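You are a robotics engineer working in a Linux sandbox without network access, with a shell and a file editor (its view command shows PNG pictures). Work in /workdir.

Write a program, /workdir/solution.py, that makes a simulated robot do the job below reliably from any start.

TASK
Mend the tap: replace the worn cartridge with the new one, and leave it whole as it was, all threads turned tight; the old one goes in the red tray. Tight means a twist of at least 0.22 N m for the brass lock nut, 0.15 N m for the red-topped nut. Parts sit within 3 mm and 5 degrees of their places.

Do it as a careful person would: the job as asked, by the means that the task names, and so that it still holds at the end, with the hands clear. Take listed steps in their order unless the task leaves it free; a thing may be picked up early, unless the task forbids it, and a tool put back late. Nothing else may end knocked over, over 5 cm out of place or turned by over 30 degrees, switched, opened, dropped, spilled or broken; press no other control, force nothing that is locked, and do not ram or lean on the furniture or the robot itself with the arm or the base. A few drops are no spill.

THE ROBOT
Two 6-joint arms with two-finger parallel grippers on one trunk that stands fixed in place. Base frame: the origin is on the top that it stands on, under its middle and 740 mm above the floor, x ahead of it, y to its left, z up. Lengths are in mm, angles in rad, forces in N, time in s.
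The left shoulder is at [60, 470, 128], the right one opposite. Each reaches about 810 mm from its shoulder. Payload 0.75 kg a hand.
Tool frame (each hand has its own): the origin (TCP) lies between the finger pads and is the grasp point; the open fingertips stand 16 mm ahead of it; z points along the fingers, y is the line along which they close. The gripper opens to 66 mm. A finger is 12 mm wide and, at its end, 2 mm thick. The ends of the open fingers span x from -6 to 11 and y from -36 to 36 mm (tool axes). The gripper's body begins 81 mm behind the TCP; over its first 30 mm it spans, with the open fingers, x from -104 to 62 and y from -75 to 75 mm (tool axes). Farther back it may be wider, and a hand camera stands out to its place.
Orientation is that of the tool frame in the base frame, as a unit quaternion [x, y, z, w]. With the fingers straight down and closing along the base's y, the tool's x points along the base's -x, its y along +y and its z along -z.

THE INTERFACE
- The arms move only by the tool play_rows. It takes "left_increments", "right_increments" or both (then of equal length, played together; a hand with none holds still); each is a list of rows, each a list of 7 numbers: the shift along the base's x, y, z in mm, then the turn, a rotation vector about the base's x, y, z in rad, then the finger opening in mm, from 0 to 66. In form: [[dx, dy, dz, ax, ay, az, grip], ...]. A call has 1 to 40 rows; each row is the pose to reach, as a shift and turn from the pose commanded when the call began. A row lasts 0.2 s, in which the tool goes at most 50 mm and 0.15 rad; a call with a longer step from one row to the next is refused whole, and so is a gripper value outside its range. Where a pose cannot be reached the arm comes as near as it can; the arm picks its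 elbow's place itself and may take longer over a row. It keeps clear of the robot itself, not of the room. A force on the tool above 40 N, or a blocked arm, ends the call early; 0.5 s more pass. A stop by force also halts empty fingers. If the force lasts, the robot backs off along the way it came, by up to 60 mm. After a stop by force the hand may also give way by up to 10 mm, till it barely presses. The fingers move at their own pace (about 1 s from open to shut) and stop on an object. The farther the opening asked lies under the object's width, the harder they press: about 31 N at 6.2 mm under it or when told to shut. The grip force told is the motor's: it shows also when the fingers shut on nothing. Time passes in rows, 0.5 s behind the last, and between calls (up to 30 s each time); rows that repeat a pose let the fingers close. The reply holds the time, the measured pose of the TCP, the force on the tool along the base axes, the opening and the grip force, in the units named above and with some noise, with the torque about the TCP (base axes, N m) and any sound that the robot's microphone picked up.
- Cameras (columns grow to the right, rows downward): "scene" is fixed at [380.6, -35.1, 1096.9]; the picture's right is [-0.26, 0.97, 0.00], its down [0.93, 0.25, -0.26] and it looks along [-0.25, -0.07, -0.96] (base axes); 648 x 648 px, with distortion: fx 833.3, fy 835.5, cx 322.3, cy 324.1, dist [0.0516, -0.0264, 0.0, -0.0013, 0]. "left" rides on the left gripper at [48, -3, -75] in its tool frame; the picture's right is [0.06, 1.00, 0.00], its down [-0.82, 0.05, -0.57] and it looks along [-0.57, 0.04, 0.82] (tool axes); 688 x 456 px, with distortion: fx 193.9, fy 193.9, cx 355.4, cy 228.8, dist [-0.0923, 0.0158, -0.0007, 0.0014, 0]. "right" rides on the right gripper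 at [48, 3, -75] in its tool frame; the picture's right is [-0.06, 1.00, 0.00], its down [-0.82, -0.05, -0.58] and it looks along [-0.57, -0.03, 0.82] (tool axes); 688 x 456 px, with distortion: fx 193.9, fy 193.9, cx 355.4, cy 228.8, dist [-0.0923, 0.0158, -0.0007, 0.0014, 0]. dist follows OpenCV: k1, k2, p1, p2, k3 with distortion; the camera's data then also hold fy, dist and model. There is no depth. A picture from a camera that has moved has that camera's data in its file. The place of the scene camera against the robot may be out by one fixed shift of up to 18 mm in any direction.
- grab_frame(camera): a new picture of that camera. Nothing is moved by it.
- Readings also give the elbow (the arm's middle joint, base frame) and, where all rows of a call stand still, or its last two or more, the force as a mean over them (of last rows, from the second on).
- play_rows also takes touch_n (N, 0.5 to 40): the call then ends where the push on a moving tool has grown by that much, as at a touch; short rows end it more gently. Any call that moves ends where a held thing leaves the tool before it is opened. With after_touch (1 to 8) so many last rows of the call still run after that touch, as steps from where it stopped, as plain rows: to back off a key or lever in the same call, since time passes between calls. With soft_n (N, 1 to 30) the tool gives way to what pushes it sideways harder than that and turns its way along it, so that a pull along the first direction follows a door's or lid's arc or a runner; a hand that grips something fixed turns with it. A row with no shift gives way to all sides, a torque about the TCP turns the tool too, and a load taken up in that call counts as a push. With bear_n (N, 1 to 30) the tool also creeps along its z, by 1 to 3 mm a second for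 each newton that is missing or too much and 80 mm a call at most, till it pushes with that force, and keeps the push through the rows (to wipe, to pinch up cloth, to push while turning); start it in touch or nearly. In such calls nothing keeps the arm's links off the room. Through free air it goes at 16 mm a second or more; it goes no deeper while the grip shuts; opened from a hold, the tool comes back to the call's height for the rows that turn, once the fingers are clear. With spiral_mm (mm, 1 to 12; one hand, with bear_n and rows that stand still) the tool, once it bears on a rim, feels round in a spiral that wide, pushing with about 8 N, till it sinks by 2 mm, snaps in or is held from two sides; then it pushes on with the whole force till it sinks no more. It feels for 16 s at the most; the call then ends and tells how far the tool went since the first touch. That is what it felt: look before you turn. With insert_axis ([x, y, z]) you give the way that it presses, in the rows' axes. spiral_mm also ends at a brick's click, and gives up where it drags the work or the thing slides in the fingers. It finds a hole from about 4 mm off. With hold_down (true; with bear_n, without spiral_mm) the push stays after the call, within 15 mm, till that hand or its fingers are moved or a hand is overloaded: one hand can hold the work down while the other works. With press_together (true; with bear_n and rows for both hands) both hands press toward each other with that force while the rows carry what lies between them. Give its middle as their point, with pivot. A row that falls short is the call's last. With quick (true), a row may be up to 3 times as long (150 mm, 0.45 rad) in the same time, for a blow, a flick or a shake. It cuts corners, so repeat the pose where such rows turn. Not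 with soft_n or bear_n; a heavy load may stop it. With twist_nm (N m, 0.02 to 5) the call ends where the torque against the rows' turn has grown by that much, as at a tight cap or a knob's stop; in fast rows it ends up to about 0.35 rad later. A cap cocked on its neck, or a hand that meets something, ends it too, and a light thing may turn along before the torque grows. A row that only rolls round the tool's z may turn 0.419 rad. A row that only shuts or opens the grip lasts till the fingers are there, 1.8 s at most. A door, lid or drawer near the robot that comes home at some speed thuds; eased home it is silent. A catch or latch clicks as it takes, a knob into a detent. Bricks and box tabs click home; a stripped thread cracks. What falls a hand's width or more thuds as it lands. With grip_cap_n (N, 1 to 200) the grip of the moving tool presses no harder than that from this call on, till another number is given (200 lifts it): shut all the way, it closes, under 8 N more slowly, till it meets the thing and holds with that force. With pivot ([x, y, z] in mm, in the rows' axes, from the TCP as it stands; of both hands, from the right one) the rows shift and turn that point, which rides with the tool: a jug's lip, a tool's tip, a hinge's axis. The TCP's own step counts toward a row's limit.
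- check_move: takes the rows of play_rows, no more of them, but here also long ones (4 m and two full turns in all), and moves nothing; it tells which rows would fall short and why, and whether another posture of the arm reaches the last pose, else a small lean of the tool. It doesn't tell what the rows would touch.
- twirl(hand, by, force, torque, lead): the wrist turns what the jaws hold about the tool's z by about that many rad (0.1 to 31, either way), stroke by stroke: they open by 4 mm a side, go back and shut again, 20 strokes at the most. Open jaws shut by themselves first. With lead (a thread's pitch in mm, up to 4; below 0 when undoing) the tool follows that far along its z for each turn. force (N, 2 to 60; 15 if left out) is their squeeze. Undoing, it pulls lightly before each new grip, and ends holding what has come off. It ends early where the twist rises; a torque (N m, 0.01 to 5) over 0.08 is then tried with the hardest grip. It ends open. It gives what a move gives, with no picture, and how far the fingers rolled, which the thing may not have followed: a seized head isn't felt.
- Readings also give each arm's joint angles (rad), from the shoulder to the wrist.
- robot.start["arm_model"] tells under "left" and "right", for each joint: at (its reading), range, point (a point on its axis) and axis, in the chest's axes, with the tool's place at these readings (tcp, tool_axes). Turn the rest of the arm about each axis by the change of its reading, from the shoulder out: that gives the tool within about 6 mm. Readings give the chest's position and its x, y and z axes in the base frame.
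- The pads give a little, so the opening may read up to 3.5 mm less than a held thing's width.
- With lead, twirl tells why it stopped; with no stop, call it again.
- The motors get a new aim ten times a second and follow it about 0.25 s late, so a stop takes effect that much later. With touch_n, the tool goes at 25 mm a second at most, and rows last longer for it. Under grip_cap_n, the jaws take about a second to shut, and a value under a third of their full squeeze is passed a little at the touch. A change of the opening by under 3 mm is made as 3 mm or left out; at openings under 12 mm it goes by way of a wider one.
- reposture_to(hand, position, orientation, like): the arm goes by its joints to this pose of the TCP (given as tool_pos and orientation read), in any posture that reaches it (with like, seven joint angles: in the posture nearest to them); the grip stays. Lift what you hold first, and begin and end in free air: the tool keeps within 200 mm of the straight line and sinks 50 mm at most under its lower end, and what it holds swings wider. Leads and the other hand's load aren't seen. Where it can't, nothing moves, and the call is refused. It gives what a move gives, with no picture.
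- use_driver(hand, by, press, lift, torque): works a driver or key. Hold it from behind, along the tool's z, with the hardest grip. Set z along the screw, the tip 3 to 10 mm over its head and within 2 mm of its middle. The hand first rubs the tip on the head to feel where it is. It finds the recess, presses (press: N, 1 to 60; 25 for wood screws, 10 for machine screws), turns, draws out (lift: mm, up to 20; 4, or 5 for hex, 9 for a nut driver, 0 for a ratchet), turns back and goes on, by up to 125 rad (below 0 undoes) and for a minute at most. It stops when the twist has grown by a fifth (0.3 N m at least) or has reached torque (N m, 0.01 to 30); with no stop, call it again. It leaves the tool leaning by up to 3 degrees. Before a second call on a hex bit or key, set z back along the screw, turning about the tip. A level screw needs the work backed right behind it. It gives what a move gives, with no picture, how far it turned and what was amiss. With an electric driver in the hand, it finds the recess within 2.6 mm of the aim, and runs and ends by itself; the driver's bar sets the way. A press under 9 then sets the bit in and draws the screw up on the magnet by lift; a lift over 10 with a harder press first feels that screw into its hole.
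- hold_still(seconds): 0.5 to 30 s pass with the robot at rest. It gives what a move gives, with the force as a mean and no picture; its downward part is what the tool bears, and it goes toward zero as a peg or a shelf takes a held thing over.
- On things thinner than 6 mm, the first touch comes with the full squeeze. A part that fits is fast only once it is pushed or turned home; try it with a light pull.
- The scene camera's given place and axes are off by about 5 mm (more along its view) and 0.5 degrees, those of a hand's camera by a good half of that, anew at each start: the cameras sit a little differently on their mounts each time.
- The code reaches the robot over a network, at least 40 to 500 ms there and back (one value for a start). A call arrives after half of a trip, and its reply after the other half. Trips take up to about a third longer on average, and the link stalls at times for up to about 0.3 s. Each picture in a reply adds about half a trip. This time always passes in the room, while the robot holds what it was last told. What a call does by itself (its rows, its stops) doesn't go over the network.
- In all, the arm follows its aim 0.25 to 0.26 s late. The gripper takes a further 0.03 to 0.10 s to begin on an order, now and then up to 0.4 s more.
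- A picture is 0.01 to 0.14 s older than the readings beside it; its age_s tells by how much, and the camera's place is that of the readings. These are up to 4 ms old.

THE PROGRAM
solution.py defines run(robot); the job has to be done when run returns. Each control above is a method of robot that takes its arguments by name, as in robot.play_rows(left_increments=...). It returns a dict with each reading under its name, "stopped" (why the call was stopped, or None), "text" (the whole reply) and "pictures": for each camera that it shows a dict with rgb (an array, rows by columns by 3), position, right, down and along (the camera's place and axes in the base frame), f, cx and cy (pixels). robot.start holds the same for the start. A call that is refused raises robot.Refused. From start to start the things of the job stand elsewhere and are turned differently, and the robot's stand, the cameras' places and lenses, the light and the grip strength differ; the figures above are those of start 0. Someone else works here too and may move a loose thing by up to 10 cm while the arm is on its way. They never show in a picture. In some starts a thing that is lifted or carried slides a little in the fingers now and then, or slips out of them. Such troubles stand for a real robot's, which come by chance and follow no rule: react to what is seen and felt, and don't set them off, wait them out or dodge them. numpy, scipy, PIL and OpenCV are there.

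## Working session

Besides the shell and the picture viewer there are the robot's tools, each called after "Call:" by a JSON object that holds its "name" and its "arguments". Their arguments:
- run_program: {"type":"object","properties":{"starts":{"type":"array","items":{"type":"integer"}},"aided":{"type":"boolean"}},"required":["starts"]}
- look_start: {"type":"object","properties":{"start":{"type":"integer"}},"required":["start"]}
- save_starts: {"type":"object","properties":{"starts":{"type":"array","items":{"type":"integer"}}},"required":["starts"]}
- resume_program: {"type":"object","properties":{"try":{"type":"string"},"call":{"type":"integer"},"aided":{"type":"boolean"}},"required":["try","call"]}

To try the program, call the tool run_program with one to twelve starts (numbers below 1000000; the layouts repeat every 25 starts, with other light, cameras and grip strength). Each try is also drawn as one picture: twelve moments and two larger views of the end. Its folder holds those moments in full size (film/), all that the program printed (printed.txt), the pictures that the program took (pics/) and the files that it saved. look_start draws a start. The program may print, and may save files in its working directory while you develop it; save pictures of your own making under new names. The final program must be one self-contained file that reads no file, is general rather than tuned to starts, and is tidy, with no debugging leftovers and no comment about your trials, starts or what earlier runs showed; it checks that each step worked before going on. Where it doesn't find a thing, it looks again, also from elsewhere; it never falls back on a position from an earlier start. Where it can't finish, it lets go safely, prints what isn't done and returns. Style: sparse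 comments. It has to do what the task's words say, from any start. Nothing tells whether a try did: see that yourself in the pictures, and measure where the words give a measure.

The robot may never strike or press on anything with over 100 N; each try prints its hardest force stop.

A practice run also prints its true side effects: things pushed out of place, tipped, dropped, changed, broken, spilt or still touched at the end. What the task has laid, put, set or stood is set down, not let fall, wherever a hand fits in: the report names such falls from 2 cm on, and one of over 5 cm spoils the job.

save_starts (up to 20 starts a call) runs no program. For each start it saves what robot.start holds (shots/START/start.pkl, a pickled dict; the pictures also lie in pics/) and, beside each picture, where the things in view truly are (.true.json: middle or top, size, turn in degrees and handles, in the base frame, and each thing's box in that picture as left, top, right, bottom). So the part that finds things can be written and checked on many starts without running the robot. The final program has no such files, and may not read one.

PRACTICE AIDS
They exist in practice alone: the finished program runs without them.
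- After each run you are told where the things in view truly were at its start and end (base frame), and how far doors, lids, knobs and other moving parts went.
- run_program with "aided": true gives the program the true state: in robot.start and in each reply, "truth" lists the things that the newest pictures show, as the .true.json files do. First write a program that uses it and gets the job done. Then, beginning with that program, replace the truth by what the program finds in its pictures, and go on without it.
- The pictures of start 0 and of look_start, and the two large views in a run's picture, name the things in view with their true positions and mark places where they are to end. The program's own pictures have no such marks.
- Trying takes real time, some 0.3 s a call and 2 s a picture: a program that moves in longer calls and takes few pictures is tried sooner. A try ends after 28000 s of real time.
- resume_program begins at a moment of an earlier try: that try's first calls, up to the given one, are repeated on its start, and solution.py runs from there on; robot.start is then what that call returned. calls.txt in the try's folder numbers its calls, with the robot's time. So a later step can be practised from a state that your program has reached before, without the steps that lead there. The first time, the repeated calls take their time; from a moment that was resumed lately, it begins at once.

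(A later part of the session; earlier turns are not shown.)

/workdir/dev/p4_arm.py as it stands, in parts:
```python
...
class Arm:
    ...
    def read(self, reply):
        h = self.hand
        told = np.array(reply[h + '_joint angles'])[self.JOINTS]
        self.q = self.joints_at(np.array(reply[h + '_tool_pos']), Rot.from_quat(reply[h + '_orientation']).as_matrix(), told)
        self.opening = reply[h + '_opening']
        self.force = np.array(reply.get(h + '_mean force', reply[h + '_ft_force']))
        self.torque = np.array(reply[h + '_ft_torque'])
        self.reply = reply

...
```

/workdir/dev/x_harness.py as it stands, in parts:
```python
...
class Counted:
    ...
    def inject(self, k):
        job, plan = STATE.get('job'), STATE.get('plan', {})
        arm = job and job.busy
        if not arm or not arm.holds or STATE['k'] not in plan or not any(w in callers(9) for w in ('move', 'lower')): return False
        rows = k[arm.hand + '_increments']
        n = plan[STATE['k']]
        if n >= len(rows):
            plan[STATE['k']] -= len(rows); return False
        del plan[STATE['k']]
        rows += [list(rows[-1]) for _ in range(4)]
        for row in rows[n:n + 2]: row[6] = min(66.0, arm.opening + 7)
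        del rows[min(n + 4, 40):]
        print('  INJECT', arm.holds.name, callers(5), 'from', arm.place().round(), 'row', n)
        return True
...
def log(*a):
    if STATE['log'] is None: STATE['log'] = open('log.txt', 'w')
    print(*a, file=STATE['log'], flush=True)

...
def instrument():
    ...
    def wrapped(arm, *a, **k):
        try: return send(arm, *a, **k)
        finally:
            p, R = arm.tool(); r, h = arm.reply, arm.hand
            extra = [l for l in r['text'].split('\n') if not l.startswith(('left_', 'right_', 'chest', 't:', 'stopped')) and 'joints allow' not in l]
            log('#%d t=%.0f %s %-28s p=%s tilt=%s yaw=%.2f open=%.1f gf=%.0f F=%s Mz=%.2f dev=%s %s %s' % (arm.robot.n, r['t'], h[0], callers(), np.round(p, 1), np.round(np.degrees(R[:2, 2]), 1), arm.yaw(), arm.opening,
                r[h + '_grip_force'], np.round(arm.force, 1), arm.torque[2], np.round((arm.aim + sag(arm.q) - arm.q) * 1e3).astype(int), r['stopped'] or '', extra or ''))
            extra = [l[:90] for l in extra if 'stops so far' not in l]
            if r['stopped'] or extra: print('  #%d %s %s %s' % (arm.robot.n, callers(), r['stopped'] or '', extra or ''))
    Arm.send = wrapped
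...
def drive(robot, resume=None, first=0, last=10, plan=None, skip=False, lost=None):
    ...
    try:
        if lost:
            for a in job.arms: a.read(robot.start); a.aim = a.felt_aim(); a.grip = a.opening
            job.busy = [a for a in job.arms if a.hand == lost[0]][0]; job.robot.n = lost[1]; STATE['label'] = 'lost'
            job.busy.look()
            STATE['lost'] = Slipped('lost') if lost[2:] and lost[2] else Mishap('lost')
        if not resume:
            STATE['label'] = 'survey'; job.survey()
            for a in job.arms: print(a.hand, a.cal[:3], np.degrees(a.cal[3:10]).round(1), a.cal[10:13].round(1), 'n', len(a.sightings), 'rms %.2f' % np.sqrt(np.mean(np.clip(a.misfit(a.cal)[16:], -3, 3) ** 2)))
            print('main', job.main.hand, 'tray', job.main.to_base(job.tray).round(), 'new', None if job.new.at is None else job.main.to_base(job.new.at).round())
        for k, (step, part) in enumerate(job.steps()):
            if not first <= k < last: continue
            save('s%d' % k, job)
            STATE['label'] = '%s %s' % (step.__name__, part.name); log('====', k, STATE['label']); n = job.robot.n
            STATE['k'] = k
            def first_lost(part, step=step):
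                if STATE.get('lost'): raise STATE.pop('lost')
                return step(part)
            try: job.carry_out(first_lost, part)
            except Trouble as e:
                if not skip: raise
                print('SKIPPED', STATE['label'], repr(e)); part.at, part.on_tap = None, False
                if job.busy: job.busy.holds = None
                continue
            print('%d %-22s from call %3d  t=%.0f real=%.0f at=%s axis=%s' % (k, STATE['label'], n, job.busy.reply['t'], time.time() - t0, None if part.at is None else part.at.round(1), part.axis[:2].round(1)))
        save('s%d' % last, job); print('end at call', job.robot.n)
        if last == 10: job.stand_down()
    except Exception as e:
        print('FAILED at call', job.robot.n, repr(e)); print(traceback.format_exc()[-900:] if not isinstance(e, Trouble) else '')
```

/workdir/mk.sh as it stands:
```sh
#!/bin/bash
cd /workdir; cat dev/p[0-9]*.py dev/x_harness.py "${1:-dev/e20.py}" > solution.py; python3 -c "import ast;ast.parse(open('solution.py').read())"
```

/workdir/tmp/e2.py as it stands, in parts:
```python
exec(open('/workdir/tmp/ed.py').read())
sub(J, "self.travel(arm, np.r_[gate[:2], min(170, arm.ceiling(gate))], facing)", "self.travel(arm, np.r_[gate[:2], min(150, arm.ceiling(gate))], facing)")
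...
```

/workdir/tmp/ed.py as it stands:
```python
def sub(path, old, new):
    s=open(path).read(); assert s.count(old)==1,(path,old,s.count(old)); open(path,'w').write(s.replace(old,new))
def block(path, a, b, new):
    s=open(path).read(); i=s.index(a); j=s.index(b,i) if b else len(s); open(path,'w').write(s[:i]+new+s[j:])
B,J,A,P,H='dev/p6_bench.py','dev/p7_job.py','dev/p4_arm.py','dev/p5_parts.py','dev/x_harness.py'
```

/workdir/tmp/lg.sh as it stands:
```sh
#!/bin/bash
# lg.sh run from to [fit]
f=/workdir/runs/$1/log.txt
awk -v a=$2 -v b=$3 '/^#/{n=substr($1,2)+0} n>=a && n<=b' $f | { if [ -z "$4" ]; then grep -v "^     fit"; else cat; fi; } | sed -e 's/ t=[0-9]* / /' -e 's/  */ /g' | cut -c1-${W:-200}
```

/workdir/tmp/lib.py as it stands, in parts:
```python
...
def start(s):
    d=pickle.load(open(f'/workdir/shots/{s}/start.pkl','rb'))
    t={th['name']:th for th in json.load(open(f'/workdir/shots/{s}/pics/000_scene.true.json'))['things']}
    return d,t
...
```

```bash
cd /workdir; for r in 049_start304:316:322 049_start309:264:270 049_start309:318:324; do IFS=: read a b c <<< "$r"; W=150 tmp/lg.sh $a $b $c | grep "^#"; echo; done; W=150 tmp/lg.sh 049_start300 281 308 | cut -c1-150; grep -h "commanded pose" runs/0[34]*/log.txt | sed -e 's/.*stopped in row [0-9]* ([a-z ]*)://' -e 's/[0-9.]\+/N/g' -e "s/\[.*//" | sort | uniq -c | sort -rn | head; grep -h "stopped in" runs/0[34]*/log.txt | grep -v "commanded pose" | sed -e 's/.*stopped in row [0-9]*//' -e 's/[0-9.]\+/N/g' -e "s/\[.*//"| sort | uniq -c | sort -rn | head -5
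```

```text
#316 r fingers<grip<pick p=[ 89.6 -120.7 26.9] tilt=[ 0. -0.2] yaw=-0.01 open=46.9 gf=33 F=[ 0.9 -0.3 4.7] Mz=0.05 dev=[ 4 6 5 2 -1 4] 
#317 r move<travel<put_on p=[ 90.7 -121.1 135. ] tilt=[ 0.2 -0. ] yaw=-0.00 open=0.0 gf=24 F=[0.3 0.7 0.4] Mz=0.00 dev=[ 0 0 1 -1 0 0] stopped in row 
#318 r slack<release<recover p=[ 90.4 -120.7 135. ] tilt=[0. 0.1] yaw=-0.00 open=0.0 gf=24 F=[ 0.2 0.6 -0.2] Mz=-0.03 dev=[ 0 -2 -1 -3 1 -1] 
#319 r fingers<release<recover p=[ 90.2 -121.1 135.1] tilt=[ 0. -0.] yaw=-0.00 open=62.1 gf=0 F=[-0. -0.1 -0.7] Mz=0.01 dev=[ 0 -2 -1 -2 -1 -2] 
#320 r move<rise<recover p=[ 90.5 -120.7 195.7] tilt=[-0. 0.2] yaw=0.00 open=62.1 gf=0 F=[-0.7 -0.4 -5.4] Mz=0.10 dev=[ 0 -11 -9 -2 2 5] 
#321 r move<travel<look_from p=[ -2.1 -0.2 194.8] tilt=[-0.1 -0.2] yaw=-0.01 open=66.0 gf=0 F=[ -0.7 -13.8 -5.4] Mz=0.12 dev=[ 3 6 -9 -2 1 5] 
#322 LOOK fit lock nut look_from<recover<carry_out 

#264 r fingers<grip<pick p=[ 59.1 -191.6 36.2] tilt=[ 0. -0.2] yaw=0.11 open=30.7 gf=33 F=[1. 1.2 2. ] Mz=-0.11 dev=[ 3 2 2 3 6 -2] 
#265 r move<travel<put_on p=[ 60. -192.8 147.3] tilt=[0.1 0.1] yaw=0.11 open=0.0 gf=25 F=[-1.6 -1.4 -0.1] Mz=0.03 dev=[-4 2 -1 -1 0 1] stopped in row 
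#266 r slack<save_caught<recover p=[ 59.9 -193.2 147.3] tilt=[0.1 0. ] yaw=0.11 open=0.0 gf=25 F=[-0.4 0.4 -1.6] Mz=0.09 dev=[ 0 -2 -1 1 -2 -1] 
#267 r fingers<save_caught<recover p=[ 59.9 -193.2 147.4] tilt=[0.1 0. ] yaw=0.11 open=0.0 gf=24 F=[ 0.9 0.1 -0.8] Mz=0.08 dev=[ 0 -2 -1 1 -2 -1] 
#268 r slack<release<recover p=[ 59.9 -193.1 147.4] tilt=[0.1 0. ] yaw=0.11 open=0.0 gf=24 F=[ 0.7 0.2 -0.7] Mz=0.06 dev=[ 0 -3 -1 0 0 0] 
#269 r fingers<release<recover p=[ 59.2 -192.2 147.3] tilt=[0.1 0.3] yaw=0.11 open=46.3 gf=0 F=[2.1 4.4 0.5] Mz=0.01 dev=[-2 -2 -2 -2 4 0] 
#270 r move<rise<recover p=[ 58.7 -192.6 196.2] tilt=[-0.1 0.5] yaw=0.11 open=46.3 gf=0 F=[-0.2 -0.4 -5. ] Mz=0.03 dev=[ -1 -8 -10 -2 1 1] 

#318 r fingers<grip<pick p=[-209.2 -210. 36.5] tilt=[ 0.3 -0.5] yaw=-0.01 open=30.4 gf=33 F=[-0.3 0.2 2.5] Mz=0.07 dev=[-1 1 3 0 -2 2] 
#319 r move<travel<put_on p=[-208.9 -211. 137.3] tilt=[0. 0.] yaw=-0.01 open=0.0 gf=26 F=[-1.7 2.5 0.5] Mz=0.02 dev=[-1 -3 3 0 -1 1] stopped in row 5 
#320 r slack<save_caught<recover p=[-208.9 -211.1 137.3] tilt=[0.1 0. ] yaw=-0.01 open=0.0 gf=26 F=[ 0.4 -2.3 -2.6] Mz=-0.03 dev=[-1 -3 -1 2 -1 -2] 
#321 r fingers<save_caught<recover p=[-208.9 -211. 137.4] tilt=[0. 0.] yaw=-0.01 open=0.0 gf=25 F=[ 0.9 -2. -2. ] Mz=-0.03 dev=[ 0 -2 -1 0 0 0] 
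#322 r slack<release<recover p=[-208.9 -211. 137.5] tilt=[0. 0.] yaw=-0.01 open=0.0 gf=26 F=[-0.6 -1.9 -1.7] Mz=-0.05 dev=[ 0 -2 -1 0 0 0] 
#323 r fingers<release<recover p=[-208.9 -211. 137.7] tilt=[0. 0.] yaw=-0.01 open=46.3 gf=0 F=[ 0.4 -0.6 -1.5] Mz=0.02 dev=[ 0 -2 0 0 -1 0] 
#324 r move<rise<recover p=[-208.5 -210.8 195.5] tilt=[0.1 0. ] yaw=-0.01 open=46.3 gf=0 F=[-0.1 -0. -5.2] Mz=0.03 dev=[ 0 -11 -8 1 0 0] 

#281 r move<travel<close_in p=[ -1.1 -1.5 205.1] tilt=[-0. 0.1] yaw=-0.01 open=46.6 gf=0 F=[ 0. -1.1 -4.9] Mz=-0.02 dev=[ 1 -9 -13 -1 4 0] 
#282 r move<travel<close_in p=[-101.3 -188.2 207.1] tilt=[0. 0.2] yaw=0.69 open=62.6 gf=0 F=[-0.6 6.4 3.2] Mz=-0.07 dev=[ 3 -7 8 1 0 -7] 
#283 r move<travel<close_in p=[-101.1 -189.4 122.9] tilt=[ 0.1 -0.2] yaw=0.69 open=62.6 gf=0 F=[0.8 1.7 3.7] Mz=0.10 dev=[-2 8 7 1 -5 -2] 
#284 LOOK fit lock nut close_in<pick<fetch 
 see lock nut 0.74 [-100.9 -187.8 -0.2] tilt 0.00 turn 0.79
#285 r move<close_in<pick p=[ -99.1 -186.5 51. ] tilt=[-0.2 -0. ] yaw=0.70 open=62.6 gf=0 F=[-1.4 1.4 3.2] Mz=0.00 dev=[ 1 2 7 -1 2 5] 
#286 r settle<move<close_in p=[ -99.6 -187.6 53.7] tilt=[-0. 0.3] yaw=0.70 open=62.6 gf=0 F=[ 0.3 6.8 -1.6] Mz=0.10 dev=[ 8 -7 5 0 2 9] 
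#287 r settle<move<close_in p=[-100.5 -187.9 51.1] tilt=[ 0.1 -0.3] yaw=0.69 open=62.6 gf=0 F=[ 2.9 -6.4 -1.4] Mz=0.18 dev=[ 6 1 -9 1 2 5] 
#288 r lower<close_in<pick p=[-101.9 -188.8 38.1] tilt=[ 0.2 -0.1] yaw=0.69 open=62.6 gf=0 F=[0.6 2.2 4.3] Mz=-0.11 dev=[ -1 6 2 5 3 -14] 
#289 r lower<close_in<pick p=[-101.1 -188. 26.5] tilt=[ 0.1 -0.3] yaw=0.69 open=62.6 gf=0 F=[-1.9 0.9 4. ] Mz=-0.13 dev=[-7 2 7 1 -2 -8] 
#290 r fingers<grip<pick p=[-100.2 -188.2 25.6] tilt=[ 0.1 -0.3] yaw=0.69 open=0.0 gf=26 F=[-1.8 1.6 3. ] Mz=-0.08 dev=[-3 0 4 2 2 -3] 
#291 r slack<release<recover p=[ -99.8 -187.8 25.4] tilt=[ 0.3 -0.1] yaw=0.70 open=0.0 gf=26 F=[0.8 2.1 0.9] Mz=0.02 dev=[-1 -2 -2 5 3 -2] 
#292 r fingers<release<recover p=[-100.5 -188. 25.5] tilt=[ 0.1 -0.2] yaw=0.70 open=62.3 gf=0 F=[-1.1 0.2 0.4] Mz=-0.07 dev=[-1 -2 -2 0 2 4] 
#293 r move<rise<recover p=[ -99.7 -189.2 196.6] tilt=[0.1 0.1] yaw=0.70 open=62.3 gf=0 F=[-1.5 -1.3 -5.4] Mz=-0.12 dev=[ -3 -5 -11 1 1 1] 
#294 r move<travel<look_from p=[ -0.7 -0.4 196.8] tilt=[-0.1 -0.3] yaw=-0.01 open=66.1 gf=0 F=[ -1.5 -11. -4.8] Mz=0.11 dev=[-4 5 -8 0 -2 6] 
#295 LOOK fit lock nut look_from<recover<carry_out 
 on tap lock nut [ 2.9 0.2 81.4] yaw -0.00 share 0.24 like 0.18
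#296 r move<travel<look_from p=[ -1.5 0.1 199.6] tilt=[-0.1 -0.1] yaw=-0.01 open=66.1 gf=0 F=[ 0.6 -2.8 -4.6] Mz=0.03 dev=[ 5 -11 -8 -2 0 0] 
#297 r move<travel<look_from p=[ -99.1 -190. 200.6] tilt=[0. 0.3] yaw=-0.01 open=66.1 gf=0 F=[0. 6.7 2.8] Mz=0.12 dev=[ 6 -6 5 0 3 5] 
#298 LOOK fit lock nut look_from<recover<carry_out 
 see lock nut 0.75 [-150.6 -273.6 -0.1] tilt 0.00 turn 0.79
#299 r move<travel<close_in p=[-149. -273.7 201.5] tilt=[-0.4 0.5] yaw=-0.21 open=63.0 gf=0 F=[-1.4 5.1 3.4] Mz=0.15 dev=[ 9 -2 5 0 3 10] 
#300 r move<travel<close_in p=[-151.3 -276. 123.8] tilt=[ 0.1 -0.2] yaw=-0.21 open=63.0 gf=0 F=[1. 2. 3.7] Mz=0.11 dev=[ 0 8 8 0 -7 -1] 
#301 LOOK fit lock nut close_in<pick<fetch 
 see lock nut 0.77 [-150. -273.9 -0.2] tilt 0.00 turn 0.79
#302 r move<close_in<pick p=[-149.1 -273.6 51.1] tilt=[ 0. -0.4] yaw=-0.20 open=63.0 gf=0 F=[-2.8 -0.1 3.4] Mz=-0.07 dev=[-2 1 7 -2 0 2] 
#303 r settle<move<close_in p=[-148.6 -274.7 53. ] tilt=[-0.1 -0.2] yaw=-0.21 open=63.0 gf=0 F=[-0.6 4.6 -1.8] Mz=0.08 dev=[ 9 -6 3 -2 -1 9] 
#304 r settle<move<close_in p=[-150.9 -274. 51.7] tilt=[ 0.1 -0.2] yaw=-0.21 open=63.0 gf=0 F=[ 5.2 -4.3 -1.4] Mz=0.06 dev=[ 3 2 -9 -1 0 2] 
#305 r settle<move<close_in p=[-150.6 -273.1 54.1] tilt=[-0.3 0.4] yaw=-0.21 open=63.0 gf=0 F=[-5.6 4.2 -0.2] Mz=-0.15 dev=[-6 -5 7 -2 2 -6] 
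#306 r lower<close_in<pick p=[-148.9 -272.4 40.7] tilt=[ 0.5 -0.2] yaw=-0.22 open=63.0 gf=0 F=[-1.6 0.9 4. ] Mz=0.02 dev=[-2 0 11 5 -6 -3] 
#307 r lower<close_in<pick p=[-150.8 -275.1 26.1] tilt=[ 0.3 -0.3] yaw=-0.20 open=63.0 gf=0 F=[-5.1 4. -0.6] Mz=-0.09 dev=[-3 -1 6 2 0 -5] 
#308 r fingers<grip<pick p=[-150.7 -275.1 26. ] tilt=[ 0.3 -0.3] yaw=-0.20 open=45.7 gf=33 F=[-2.8 0.3 1.7] Mz=-0.11 dev=[-3 -1 6 3 0 -4] 
     24  the held thing left the tool; the commanded pose is now the measured one 
      4  the force on the tool passed its limit at N N (the readings are from after the stop); the commanded pose is now the measured one 
```

```bash
cd /workdir; cat > dev/e25.py <<'E'


def run(robot):
    def show(r): print(r['t'], r['right_tool_pos'], r['right_ft_force'], r.get('right_mean force'), r['right_opening'])
    show(robot.start); print(robot.start['text'][-600:])
    show(robot.hold_still(seconds=0.5))
    show(robot.play_rows(right_increments=[[0, 0, 0, 0, 0, 0, 0]] * 2))
    show(robot.play_rows(right_increments=[[0, 0, 0, 0, 0, 0, 0]] * 2))
    show(robot.play_rows(right_increments=[[0, 0, 10, 0, 0, 0, 0]] * 2))
E
./mk.sh dev/e25.py; sed -n 130,133p runs/049_start305/calls.txt
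```

```text
130 215.5 s play_rows
131 218.2 s play_rows
132 220.8 s play_rows
133 221.8 s play_rows
```

Call:
{"name": "resume_program", "arguments": {"try": "049_start305", "call": 132}}

```text
start 305: the program ran to its end; ended at 225 s after 4 calls; force stops 1, the hardest at 40 N; side effects: tap cover is still touched; picture: runs/050_start305/film.png
truly, at the start (base frame, mm): new cartridge middle [188.0, -200.0, 44.0], turned 58.0 degrees; cross handle middle [115.0, -100.0, 138.0], turned 90.0 degrees; gold dome cover middle [115.0, -100.0, 99.0], turned 90.0 degrees; red-topped nut top [-135.0, -100.0, 0.0], turned 90.0 degrees; scrap tray top [175.0, 149.0, 4.0], turned 55.0 degrees
truly, at the end (base frame, mm): new cartridge middle [188.0, -200.0, 44.0], turned 58.0 degrees; cross handle middle [16.0, -210.0, 14.0], turned 46.0 degrees; brass lock nut middle [115.0, -100.0, 95.0], turned 90.0 degrees; gold dome cover middle [126.0, -265.0, 25.0], turned 105.0 degrees; red-topped nut top [-135.0, -100.0, 0.0], turned 90.0 degrees; worn cartridge middle [115.0, -100.0, 120.0], turned 90.0 degrees; scrap tray top [175.0, 149.0, 4.0], turned 55.0 degrees; tap leaflet middle [-262.0, -174.0, 133.0], turned 93.0 degrees; red tray middle [175.0, 149.0, 15.0], turned 55.0 degrees
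220.8 [132.6, -267.6, 50.7] [-0.9, -2.0, 1.7] [-3.88, -8.02, 34.56] 49.9
ght_mean force: [-3.88, -8.02, 34.56]
right_ft_torque: [-0.01, 0.14, 0.08]
right_opening: 49.9
right_grip_force: 31.8
right_joint angles: [1.23, -0.253, 0.0, 2.48, -0.005, 0.941, 1.089]
right_elbow: [53.9, -486.0, 432.9]
right joints allow a turn about the tool's z of: [1.92, -4.014]
chest position: [0.1, 0.1, 128.0]
chest axes: [[1.0, 0.0, 0.0], [0.0, 1.0, -0.0001], [0.0, 0.0001, 1.0]]
heard: thud
stops so far: 1, the hardest at 40 N
stopped in row 10 (right hand): the force on the tool passed its limit at 40 N (the readings are from after the stop); the commanded pose is now the measured one
221.8 [132.6, -267.6, 50.7] [0.4, -2.0, 0.2] [-0.1, -1.59, 1.15] 49.9
222.8 [132.7, -267.6, 50.7] [0.4, -1.4, 0.5] [-0.01, -1.66, 0.73] 49.9
223.8 [132.8, -267.6, 50.8] [0.7, -0.8, -0.7] [-0.02, -1.41, 0.42] 49.9
224.8 [131.8, -271.0, 55.7] [0.2, -0.1, -7.0] None 49.9
```

```bash
cd /workdir; python3 - <<'E'
exec(open('/workdir/tmp/ed.py').read())
sub(A,"""        self.force = np.array(reply.get(h + '_mean force', reply[h + '_ft_force']))
""","""        steady = h + '_mean force' in reply and not reply.get('stopped')
        self.force = np.array(reply[h + ('_mean force' if steady else '_ft_force')])
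""")
E
cat > dev/e21.py <<'E'


def run(robot):
    rng = np.random.default_rng(int(abs(robot.start['right_tool_pos'][0] * 10 + robot.start['left_tool_pos'][1] * 1000)) + 1)
    drive(robot, plan={k: int(rng.integers(3, 9) if rng.random() < 0.5 else rng.integers(9, 36)) for k in range(10) if rng.random() < 0.55}, skip=True)
E
python3 - <<'E'
exec(open('/workdir/tmp/ed.py').read())
sub(H,"""            print('%d %-22s from call""","""            if not plan: print('%d %-22s from call""")
sub(H,"""            for a in job.arms: print(a.hand""","""            for a in job.arms: log(a.hand""")
sub(H,"""            print('main', job""","""            log('main', job""")
sub(H,"""'stops so far' not in l]""","""'stops so far' not in l and l not in ('heard: pop', 'heard: snap', 'heard: thud')]""")
sub(H,"""            if r['stopped'] or extra: print(""","""            if r['stopped'] not in (None, 'injected slip') or extra: print(""")
sub(H,"""        print('  INJECT',""","""        log('  INJECT',""")
E
./mk.sh dev/e21.py
```

```text
(no output)
```

Call:
{"name": "run_program", "arguments": {"starts": [237,238,239,240,241,242,244,245,246,247,248,249], "aided": true}}

```text
start 237: the program ran to its end; ended at 1653 s after 908 calls; force stops 0; side effects: tap nut on the floor; picture: runs/051_start237/film.png
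truly, at the start (base frame, mm): new cartridge middle [188.0, -115.0, 44.0], turned 123.0 degrees; cross handle middle [115.0, -50.0, 138.0], turned 90.0 degrees; gold dome cover middle [115.0, -50.0, 99.0], turned 90.0 degrees; red-topped nut top [-135.0, -50.0, 0.0], turned 90.0 degrees; scrap tray top [91.0, 180.0, 4.0], turned 95.0 degrees; red tray middle [91.0, 180.0, 15.0], turned 95.0 degrees
truly, at the end (base frame, mm): new cartridge middle [-28.0, -126.0, 16.0], turned -62.0 degrees; cross handle middle [116.0, -46.0, 97.0], turned -173.0 degrees; brass lock nut middle [689.0, 61.0, -725.0], turned -24.0 degrees; gold dome cover middle [-36.0, -254.0, 20.0], turned 106.0 degrees; red-topped nut top [-135.0, -50.0, 0.0], turned 90.0 degrees; worn cartridge middle [91.0, 181.0, 48.0], turned 49.0 degrees; scrap tray top [91.0, 180.0, 4.0], turned 95.0 degrees; red tray middle [91.0, 180.0, 15.0], turned 95.0 degrees
the red-topped nut slipped in the fingers
the dome cover slipped in the fingers
the lock nut slipped in the fingers
the new cartridge slipped in the fingers
SKIPPED fit new cartridge Trouble('the new cartridge was not found')
  #361 move<travel<put_on injected slip ['heard: thud, thud']
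the lock nut slipped in the fingers
the lock nut is not where it was
the lock nut is not where it was
SKIPPED fit lock nut Trouble('the lock nut was not found')
the fingers did not close on the dome cover
the dome cover does not sit well in the fingers
the dome cover does not sit well in the fingers
the dome cover does not sit well in the fingers
SKIPPED fit dome cover Trouble('the dome cover does not go into its place')
the cross handle is not where it was
the cross handle does not sit in its place
SKIPPED fit cross handle Trouble('the cross handle was not found')
9 fit red-topped nut     from call 829  t=1641 real=1311 at=[ -0.2   0.  152.8] axis=[-0.2  0.1]
end at call 903

start 238: the program ran to its end; ended at 1023 s after 607 calls; force stops 2, the hardest at 56 N; side effects: tap head is still touched; picture: runs/051_start238/film.png
truly, at the start (base frame, mm): new cartridge middle [211.0, 0.0, 44.0], turned 96.0 degrees; cross handle middle [115.0, 50.0, 138.0], turned 90.0 degrees; gold dome cover middle [115.0, 50.0, 99.0], turned 90.0 degrees; red-topped nut top [-135.0, 50.0, 0.0], turned 90.0 degrees; scrap tray top [198.0, 257.0, 4.0], turned 116.0 degrees; red tray middle [198.0, 257.0, 15.0], turned 116.0 degrees
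truly, at the end (base frame, mm): new cartridge middle [115.0, 50.0, 120.0], turned 159.0 degrees; cross handle middle [115.0, 50.0, 138.0], turned 21.0 degrees; gold dome cover middle [115.0, 50.0, 99.0], turned 86.0 degrees; red-topped nut top [-135.0, 50.0, 0.0], turned 90.0 degrees; worn cartridge middle [198.0, 260.0, 48.0], turned 80.0 degrees; scrap tray top [198.0, 256.0, 4.0], turned 116.0 degrees; tap leaflet middle [-201.0, 58.0, 133.0], turned 83.0 degrees; red tray middle [198.0, 256.0, 15.0], turned 116.0 degrees
orce on the tool passed its limit at 51 N (the readings are from after the stop); the commanded pose is now the measured one 
the left arm was stopped: stopped in row 7 (left hand): the force on the tool passed its limit at 51 N (the readings are from after the stop); the commanded pose is now the measured one
  #564 move<close_in<pick stopped in row 7 (left hand): the force on the tool passed its limit at 56 N (the readings are from after the stop); the commanded pose is now the measured one 
the left arm was stopped: stopped in row 7 (left hand): the force on the tool passed its limit at 56 N (the readings are from after the stop); the commanded pose is now the measured one
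  #580 move<close_in<pick  ['left hand out of reach, approached as far as the arm can: row 2 (row 2: the arm would meet']
the left arm fell short of its aim
  #583 move<rise<recover  ['left hand out of reach, approached as far as the arm can: row 1 (row 1: the arm would meet']
the left arm fell short of its aim
  #584 slack<release<recover  ['left hand out of reach, approached as far as the arm can: row 1 (row 1: the arm would meet']
  #586 move<rise<recover  ['left hand out of reach, approached as far as the arm can: row 1 (row 1: the arm would meet']
the left arm fell short of its aim
  #589 move<rise<recover  ['left hand out of reach, approached as far as the arm can: row 1 (row 1: the arm would meet']
the left arm fell short of its aim
  #592 move<rise<recover  ['left hand out of reach, approached as far as the arm can: row 1 (row 1: the arm would meet']
the left arm fell short of its aim
  #595 move<rise<recover  ['left hand out of reach, approached as far as the arm can: row 1 (row 1: the arm would meet']
the left arm fell short of its aim
  #598 move<rise<recover  ['left hand out of reach, approached as far as the arm can: row 1 (row 1: the arm would meet']
the left arm fell short of its aim
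  #601 move<rise<recover  ['left hand out of reach, approached as far as the arm can: row 1 (row 1: the arm would meet']
the left arm fell short of its aim
  #604 move<rise<recover  ['left hand out of reach, approached as far as the arm can: row 1 (row 1: the arm would meet']
the left arm fell short of its aim
SKIPPED fit red-topped nut Trouble('the red-topped nut could not be handled')
end at call 604
  #607 move<rise<stand_down  ['left hand out of reach, approached as far as the arm can: row 1 (row 1: the arm would meet']
The hand could not be put away: the left arm fell short of its aim

start 239: the program ran to its end; ended at 1198 s after 752 calls; force stops 0; side effects: none; picture: runs/051_start239/film.png
truly, at the start (base frame, mm): new cartridge middle [234.0, -137.0, 44.0], turned 72.0 degrees; cross handle middle [115.0, 0.0, 138.0], turned 90.0 degrees; gold dome cover middle [115.0, 0.0, 99.0], turned 90.0 degrees; scrap tray top [167.0, 210.0, 4.0], turned 110.0 degrees; red tray middle [167.0, 210.0, 15.0], turned 110.0 degrees
truly, at the end (base frame, mm): new cartridge middle [115.0, 0.0, 120.0], turned 28.0 degrees; cross handle middle [115.0, 0.0, 138.0], turned 113.0 degrees; brass lock nut middle [115.0, 0.0, 95.0], turned 116.0 degrees; gold dome cover middle [197.0, -136.0, 29.0], turned -90.0 degrees; worn cartridge middle [167.0, 210.0, 48.0], turned 61.0 degrees; scrap tray top [167.0, 210.0, 4.0], turned 110.0 degrees; red tray middle [167.0, 210.0, 15.0], turned 110.0 degrees
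the right arm was stopped: injected slip
the dome cover slipped in the fingers
the lock nut slipped in the fingers
the new cartridge slipped in the fingers
the lock nut slipped in the fingers
the dome cover slipped in the fingers
SKIPPED fit dome cover Trouble('no room on the table for the dome cover')
the cross handle is not where it was
9 fit red-topped nut     from call 673  t=1187 real=1021 at=[  0.2   0.2 152.3] axis=[-0.1  0. ]
end at call 747

start 240: the program ran to its end; ended at 473 s after 302 calls; force stops 0; side effects: tap cover is still touched; picture: runs/051_start240/film.png
truly, at the start (base frame, mm): new cartridge middle [46.0, -225.0, 44.0], turned 126.0 degrees; cross handle middle [115.0, 0.0, 138.0], turned 90.0 degrees; gold dome cover middle [115.0, 0.0, 99.0], turned 90.0 degrees; red-topped nut top [-135.0, 0.0, 0.0], turned 90.0 degrees; scrap tray top [204.0, 223.0, 4.0], turned 80.0 degrees; red tray middle [204.0, 223.0, 15.0], turned 80.0 degrees
truly, at the end (base frame, mm): new cartridge middle [45.0, -225.0, 44.0], turned 125.0 degrees; cross handle middle [56.0, -140.0, 14.0], turned 72.0 degrees; brass lock nut middle [115.0, 0.0, 95.0], turned 90.0 degrees; gold dome cover middle [124.0, -7.0, 143.0], turned 109.0 degrees; red-topped nut top [-135.0, 0.0, 0.0], turned 90.0 degrees; scrap tray top [204.0, 223.0, 4.0], turned 80.0 degrees; red tray middle [204.0, 223.0, 15.0], turned 80.0 degrees; tap leaflet middle [-285.0, 46.0, 133.0], turned 71.0 degrees
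farther than a row can; nothing moved
a move of the right arm was refused: row 1 steps farther than a row can; nothing moved
a move of the right arm was refused: row 1 steps farther than a row can; nothing moved
a move of the right arm was refused: row 1 steps farther than a row can; nothing moved
a move of the right arm was refused: row 1 steps farther than a row can; nothing moved
a move of the right arm was refused: row 1 steps farther than a row can; nothing moved
a move of the right arm was refused: row 1 steps farther than a row can; nothing moved
a move of the right arm was refused: row 1 steps farther than a row can; nothing moved
a move of the right arm was refused: row 1 steps farther than a row can; nothing moved
a move of the right arm was refused: row 1 steps farther than a row can; nothing moved
SKIPPED fit cross handle Trouble('the cross handle could not be handled')
a move of the right arm was refused: row 1 steps farther than a row can; nothing moved
a move of the right arm was refused: row 1 steps farther than a row can; nothing moved
a move of the right arm was refused: row 1 steps farther than a row can; nothing moved
a move of the right arm was refused: row 1 steps farther than a row can; nothing moved
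a move of the right arm was refused: row 1 steps farther than a row can; nothing moved
a move of the right arm was refused: row 1 steps farther than a row can; nothing moved
a move of the right arm was refused: row 1 steps farther than a row can; nothing moved
a move of the right arm was refused: row 1 steps farther than a row can; nothing moved
a move of the right arm was refused: row 1 steps farther than a row can; nothing moved
a move of the right arm was refused: row 1 steps farther than a row can; nothing moved
a move of the right arm was refused: row 1 steps farther than a row can; nothing moved
a move of the right arm was refused: row 1 steps farther than a row can; nothing moved
a move of the right arm was refused: row 1 steps farther than a row can; nothing moved
a move of the right arm was refused: row 1 steps farther than a row can; nothing moved
a move of the right arm was refused: row 1 steps farther than a row can; nothing moved
a move of the right arm was refused: row 1 steps farther than a row can; nothing moved
SKIPPED fit red-topped nut Trouble('the red-topped nut could not be handled')
end at call 301
The hand could not be put away: a move of the right arm was refused: row 1 steps farther than a row can; nothing moved

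start 241: the program ran to its end; ended at 1336 s after 741 calls; force stops 0; side effects: tap cover on the floor; picture: runs/051_start241/film.png
truly, at the start (base frame, mm): new cartridge middle [209.0, -81.0, 44.0], turned 111.0 degrees; cross handle middle [115.0, 0.0, 138.0], turned 90.0 degrees; gold dome cover middle [115.0, 0.0, 99.0], turned 90.0 degrees; red-topped nut top [-135.0, 0.0, 0.0], turned 90.0 degrees; scrap tray top [111.0, 244.0, 4.0], turned 99.0 degrees; red tray middle [111.0, 244.0, 15.0], turned 99.0 degrees
truly, at the end (base frame, mm): new cartridge middle [115.0, 1.0, 120.0], turned 110.0 degrees; cross handle middle [115.0, 0.0, 138.0], turned 90.0 degrees; brass lock nut middle [115.0, 0.0, 95.0], turned 5.0 degrees; gold dome cover middle [692.0, -209.0, -711.0], turned 80.0 degrees; red-topped nut top [-135.0, 0.0, 0.0], turned 90.0 degrees; worn cartridge middle [108.0, 244.0, 48.0], turned 79.0 degrees; scrap tray top [111.0, 244.0, 4.0], turned 99.0 degrees; red tray middle [111.0, 244.0, 15.0], turned 99.0 degrees
nd out of reach, approached as far as the arm can: row 2 (row 2: the arm would mee']
the right arm fell short of its aim
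  #205 move<close_in<pick  ['right hand out of reach, approached as far as the arm can: row 3 (row 3: the arm would mee']
  #206 settle<move<close_in  ['right hand out of reach, approached as far as the arm can: row 1 (row 1: the arm would mee']
  #207 settle<move<close_in  ['right hand out of reach, approached as far as the arm can: row 1 (row 1: the arm would mee']
  #208 settle<move<close_in  ['right hand out of reach, approached as far as the arm can: row 1 (row 1: the arm would mee']
  #209 lower<close_in<pick  ['right hand out of reach, approached as far as the arm can: row 1 (row 1: the arm would mee']
the fingers met something over the red-topped nut
  #226 move<close_in<pick  ['right hand out of reach, approached as far as the arm can: row 6 (row 6: the arm would mee']
the right arm fell short of its aim
the cross handle slipped in the fingers
the lock nut slipped in the fingers
the worn cartridge slipped in the fingers
  #583 move<travel<put_on injected slip ['heard: thud, thud, thud']
the dome cover slipped in the fingers
SKIPPED fit dome cover Trouble('the dome cover was not found')
the cross handle slipped in the fingers
  #650 move<travel<put_on stopped in row 6 (right hand): the held thing left the tool; the commanded pose is now the measured one 
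the cross handle slipped in the fingers
8 fit cross handle       from call 622  t=1220 real=937 at=[  0.5   0.6 124.4] axis=[ 0.4 -0.2]
the red-topped nut is not where it was
  #705 move<close_in<pick  ['right hand out of reach, approached as far as the arm can: row 6 (row 6: the arm would mee']
the right arm fell short of its aim
  #722 move<close_in<pick  ['right hand out of reach, approached as far as the arm can: row 3 (row 3: the arm would mee']
  #723 settle<move<close_in  ['right hand out of reach, approached as far as the arm can: row 1 (row 1: the arm would mee']
  #724 settle<move<close_in  ['right hand out of reach, approached as far as the arm can: row 1 (row 1: the arm would mee']
  #725 settle<move<close_in  ['right hand out of reach, approached as far as the arm can: row 1 (row 1: the arm would mee']
  #726 lower<close_in<pick  ['right hand out of reach, approached as far as the arm can: row 1 (row 1: the arm would mee']
the fingers met something over the red-topped nut
SKIPPED fit red-topped nut Trouble('the hand cannot get at the red-topped nut')
end at call 736

start 242: the program ran to its end; ended at 1093 s after 687 calls; force stops 0; side effects: none; picture: runs/051_start242/film.png
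truly, at the start (base frame, mm): new cartridge middle [213.0, -162.0, 44.0], turned 76.0 degrees; cross handle middle [115.0, -100.0, 138.0], turned 90.0 degrees; gold dome cover middle [115.0, -100.0, 99.0], turned 90.0 degrees; worn cartridge middle [115.0, -100.0, 120.0], turned 90.0 degrees; scrap tray top [92.0, 149.0, 4.0], turned 78.0 degrees
truly, at the end (base frame, mm): new cartridge middle [115.0, -101.0, 120.0], turned 132.0 degrees; cross handle middle [115.0, -101.0, 138.0], turned -1.0 degrees; gold dome cover middle [115.0, -100.0, 99.0], turned 90.0 degrees; worn cartridge middle [91.0, 147.0, 48.0], turned 117.0 degrees; scrap tray top [92.0, 149.0, 4.0], turned 78.0 degrees; red tray middle [92.0, 149.0, 15.0], turned 78.0 degrees
the red-topped nut slipped in the fingers
the cross handle slipped in the fingers
SKIPPED strip cross handle Trouble('the cross handle was not found')
the lock nut slipped in the fingers
the worn cartridge slipped in the fingers
the new cartridge slipped in the fingers
5 fit new cartridge      from call 352  t=671 real=568 at=[ 0.4 -0.9 75.8] axis=[0. 0.]
6 fit lock nut           from call 404  t=804 real=678 at=[-0.1  0.3 81. ] axis=[-0.6 -0.4]
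7 fit dome cover         from call 495  t=857 real=726 at=[-1.2 -0.1 81.7] axis=[-1.4 -0.4]
8 fit cross handle       from call 534  t=963 real=826 at=[ -0.2  -1.2 124.4] axis=[-0.  -0.6]
9 fit red-topped nut     from call 597  t=1083 real=956 at=[ -0.1  -0.2 152.6] axis=[-0.2 -0.1]
end at call 682

start 244: the program ran to its end; ended at 1195 s after 659 calls; force stops 0; side effects: none; picture: runs/051_start244/film.png
truly, at the start (base frame, mm): new cartridge middle [163.0, -29.0, 44.0], turned -68.0 degrees; cross handle middle [115.0, 100.0, 138.0], turned 90.0 degrees; gold dome cover middle [115.0, 100.0, 99.0], turned 90.0 degrees; red-topped nut top [-135.0, 100.0, 0.0], turned 90.0 degrees; scrap tray top [181.0, 299.0, 4.0], turned 62.0 degrees; red tray middle [181.0, 299.0, 15.0], turned 62.0 degrees
truly, at the end (base frame, mm): cross handle middle [114.0, 99.0, 138.0], turned 90.0 degrees; gold dome cover middle [115.0, 100.0, 99.0], turned 98.0 degrees; red-topped nut top [-135.0, 100.0, 0.0], turned 90.0 degrees; worn cartridge middle [176.0, 302.0, 48.0], turned 148.0 degrees; scrap tray top [182.0, 299.0, 4.0], turned 62.0 degrees; red tray middle [182.0, 299.0, 15.0], turned 62.0 degrees
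the red-topped nut slipped in the fingers
  #133 move<take_off<fetch stopped in row 13 (left hand): the held thing left the tool; the commanded pose is now the measured one 
the dome cover slipped in the fingers
the lock nut slipped in the fingers
the worn cartridge slipped in the fingers
  #282 move<rise<save_cocked stopped in row 6 (left hand): the held thing left the tool; the commanded pose is now the measured one 
the worn cartridge slipped in the fingers
the lock nut slipped in the fingers
  #397 move<travel<close_in  ['left hand out of reach, approached as far as the arm can: row 10 (row 10: the arm would me']
the left arm fell short of its aim
6 fit lock nut           from call 375  t=958 real=753 at=[ 0.1 -0.2 80.7] axis=[ 0.5 -0.5]
7 fit dome cover         from call 520  t=1019 real=802 at=[-0.6 -0.3 80.5] axis=[-0.1 -0.7]
8 fit cross handle       from call 558  t=1059 real=837 at=[ -1.1  -0.3 124.3] axis=[ 0.4 -0.2]
9 fit red-topped nut     from call 583  t=1183 real=970 at=[ -0.1  -0.  152.7] axis=[-0.1  0. ]
end at call 654

start 245: the program ran to its end; ended at 1051 s after 659 calls; force stops 0; side effects: none; picture: runs/051_start245/film.png
truly, at the start (base frame, mm): new cartridge middle [196.0, -89.0, 44.0], turned -78.0 degrees; cross handle middle [115.0, 50.0, 138.0], turned 90.0 degrees; gold dome cover middle [115.0, 50.0, 99.0], turned 90.0 degrees; red-topped nut top [-135.0, 50.0, 0.0], turned 90.0 degrees; scrap tray top [123.0, 288.0, 4.0], turned 106.0 degrees; red tray middle [123.0, 288.0, 15.0], turned 106.0 degrees
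truly, at the end (base frame, mm): cross handle middle [115.0, 50.0, 138.0], turned 90.0 degrees; gold dome cover middle [115.0, 50.0, 99.0], turned 92.0 degrees; red-topped nut top [-135.0, 50.0, 0.0], turned 90.0 degrees; worn cartridge middle [122.0, 290.0, 48.0], turned 62.0 degrees; scrap tray top [123.0, 288.0, 4.0], turned 106.0 degrees; red tray middle [123.0, 288.0, 15.0], turned 106.0 degrees
the dome cover slipped in the fingers
the red-topped nut slipped in the fingers
the red-topped nut is not where it was
9 fit red-topped nut     from call 443  t=1041 real=926 at=[  0.2   0.1 152.5] axis=[0.2 0. ]
end at call 654

start 246: the program ran to its end; ended at 1386 s after 817 calls; force stops 0; side effects: none; picture: runs/051_start246/film.png
truly, at the start (base frame, mm): new cartridge middle [231.0, -145.0, 44.0], turned -99.0 degrees; cross handle middle [115.0, -100.0, 138.0], turned 90.0 degrees; gold dome cover middle [115.0, -100.0, 99.0], turned 90.0 degrees; red-topped nut top [-135.0, -100.0, 0.0], turned 90.0 degrees; scrap tray top [139.0, 106.0, 4.0], turned 89.0 degrees
truly, at the end (base frame, mm): new cartridge middle [115.0, -100.0, 120.0], turned -12.0 degrees; cross handle middle [115.0, -100.0, 138.0], turned 180.0 degrees; brass lock nut middle [-72.0, -374.0, 23.0], turned 105.0 degrees; gold dome cover middle [115.0, -100.0, 99.0], turned 101.0 degrees; red-topped nut top [-135.0, -100.0, 0.0], turned 90.0 degrees; worn cartridge middle [138.0, 104.0, 48.0], turned 140.0 degrees; scrap tray top [139.0, 106.0, 4.0], turned 89.0 degrees; red tray middle [139.0, 106.0, 15.0], turned 89.0 degrees
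the cross handle slipped in the fingers
the worn cartridge slipped in the fingers
the new cartridge slipped in the fingers
the fingers did not close on the lock nut
the lock nut slipped in the fingers
the fingers did not close on the lock nut
SKIPPED fit lock nut Trouble('the lock nut could not be handled')
the dome cover slipped in the fingers
the cross handle slipped in the fingers
8 fit cross handle       from call 662  t=1259 real=1002 at=[  0.6  -0.2 124.2] axis=[ 0.2 -0.6]
9 fit red-topped nut     from call 739  t=1375 real=1122 at=[ -0.3  -0.2 153.5] axis=[-0.2 -0.4]
end at call 812

start 247: the program ran to its end; ended at 2000 s after 1192 calls; force stops 0; side effects: none; picture: runs/051_start247/film.png
truly, at the start (base frame, mm): new cartridge middle [161.0, -91.0, 44.0], turned -58.0 degrees; cross handle middle [115.0, 50.0, 138.0], turned 90.0 degrees; gold dome cover middle [115.0, 50.0, 99.0], turned 90.0 degrees; scrap tray top [190.0, 254.0, 4.0], turned 61.0 degrees; red tray middle [190.0, 254.0, 15.0], turned 61.0 degrees
truly, at the end (base frame, mm): cross handle middle [115.0, 50.0, 138.0], turned 90.0 degrees; gold dome cover middle [115.0, 50.0, 99.0], turned 91.0 degrees; worn cartridge middle [187.0, 254.0, 48.0], turned 102.0 degrees; scrap tray top [190.0, 254.0, 4.0], turned 61.0 degrees; red tray middle [190.0, 254.0, 15.0], turned 61.0 degrees
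the red-topped nut slipped in the fingers
the lock nut slipped in the fingers
the worn cartridge slipped in the fingers
the lock nut slipped in the fingers
the fingers did not close on the lock nut
the cross handle slipped in the fingers
8 fit cross handle       from call 1066  t=1883 real=1572 at=[ -0.6   0.4 124.2] axis=[0.3 0.1]
9 fit red-topped nut     from call 1114  t=1990 real=1671 at=[ -0.1   0.1 152.3] axis=[0.1 0.1]
end at call 1187

start 248: the program ran to its end; ended at 1202 s after 736 calls; force stops 0; side effects: none; picture: runs/051_start248/film.png
truly, at the start (base frame, mm): new cartridge middle [124.0, -171.0, 44.0], turned 16.0 degrees; cross handle middle [115.0, 0.0, 138.0], turned 90.0 degrees; gold dome cover middle [115.0, 0.0, 99.0], turned 90.0 degrees; scrap tray top [191.0, 227.0, 4.0], turned 124.0 degrees; red tray middle [191.0, 227.0, 15.0], turned 124.0 degrees
truly, at the end (base frame, mm): cross handle middle [115.0, 1.0, 138.0], turned 90.0 degrees; brass lock nut middle [115.0, 0.0, 95.0], turned -86.0 degrees; gold dome cover middle [115.0, 0.0, 99.0], turned -47.0 degrees; worn cartridge middle [191.0, 228.0, 48.0], turned 74.0 degrees; scrap tray top [192.0, 227.0, 4.0], turned 124.0 degrees; red tray middle [192.0, 227.0, 15.0], turned 124.0 degrees
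  #115 move<take_off<fetch stopped in row 7 (right hand): the held thing left the tool; the commanded pose is now the measured one 
the cross handle slipped in the fingers
the worn cartridge slipped in the fingers
the new cartridge slipped in the fingers
the dome cover slipped in the fingers
the cross handle does not sit well in the fingers
the red-topped nut slipped in the fingers
9 fit red-topped nut     from call 637  t=1190 real=1004 at=[ -0.4   0.  153.5] axis=[-0.3 -0.1]
end at call 731

start 249: the program ran to its end; ended at 1842 s after 1257 calls; force stops 0; side effects: none; picture: runs/051_start249/film.png
truly, at the start (base frame, mm): new cartridge middle [279.0, -140.0, 44.0], turned 99.0 degrees; cross handle middle [115.0, -100.0, 138.0], turned 90.0 degrees; gold dome cover middle [115.0, -100.0, 99.0], turned 90.0 degrees; red-topped nut top [-135.0, -100.0, 0.0], turned 90.0 degrees; scrap tray top [132.0, 154.0, 4.0], turned 56.0 degrees
truly, at the end (base frame, mm): new cartridge middle [-84.0, -107.0, 44.0], turned 157.0 degrees; cross handle middle [115.0, -100.0, 138.0], turned 90.0 degrees; brass lock nut middle [115.0, -100.0, 95.0], turned 19.0 degrees; gold dome cover middle [115.0, -100.0, 99.0], turned 89.0 degrees; red-topped nut top [-135.0, -100.0, 0.0], turned 90.0 degrees; scrap tray top [132.0, 154.0, 4.0], turned 56.0 degrees; red tray middle [132.0, 154.0, 15.0], turned 56.0 degrees
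the red-topped nut slipped in the fingers
  #149 move<travel<look_from stopped in row 5 (right hand): the held thing left the tool; the commanded pose is now the measured one 
the red-topped nut slipped in the fingers
the dome cover slipped in the fingers
the lock nut slipped in the fingers
the lock nut was not seen on the tap
the lock nut was not seen on the tap
the lock nut was not seen on the tap
the lock nut was not seen on the tap
the lock nut was not seen on the tap
the lock nut was not seen on the tap
the lock nut was not seen on the tap
the lock nut was not seen on the tap
the lock nut was not seen on the tap
the lock nut was not seen on the tap
the lock nut was not seen on the tap
the lock nut was not seen on the tap
the lock nut was not seen on the tap
the lock nut was not seen on the tap
the lock nut was not seen on the tap
SKIPPED strip lock nut Trouble('the lock nut could not be handled')
the fingers met something over the worn cartridge
SKIPPED scrap worn cartridge Trouble('the worn cartridge was not found')
the new cartridge slipped in the fingers
the right arm fell short of its aim
the right arm fell short of its aim
the right arm fell short of its aim
the right arm fell short of its aim
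the right arm fell short of its aim
the right arm fell short of its aim
the right arm fell short of its aim
the right arm fell short of its aim
the right arm fell short of its aim
the right arm fell short of its aim
the right arm fell short of its aim
the right arm fell short of its aim
the right arm fell short of its aim
the right arm fell short of its aim
the new cartridge does not sit well in the fingers
SKIPPED fit new cartridge Trouble('the new cartridge could not be handled')
  #959 move<travel<close_in  ['right hand out of reach, approached as far as the arm can: row 4 (row 4: the arm would mee']
  #960 move<travel<close_in  ['right hand out of reach, approached as far as the arm can: row 1 (row 1: the arm would mee']
the lock nut is not where it was
the lock nut slipped in the fingers
the cross handle slipped in the fingers
end at call 1252
```

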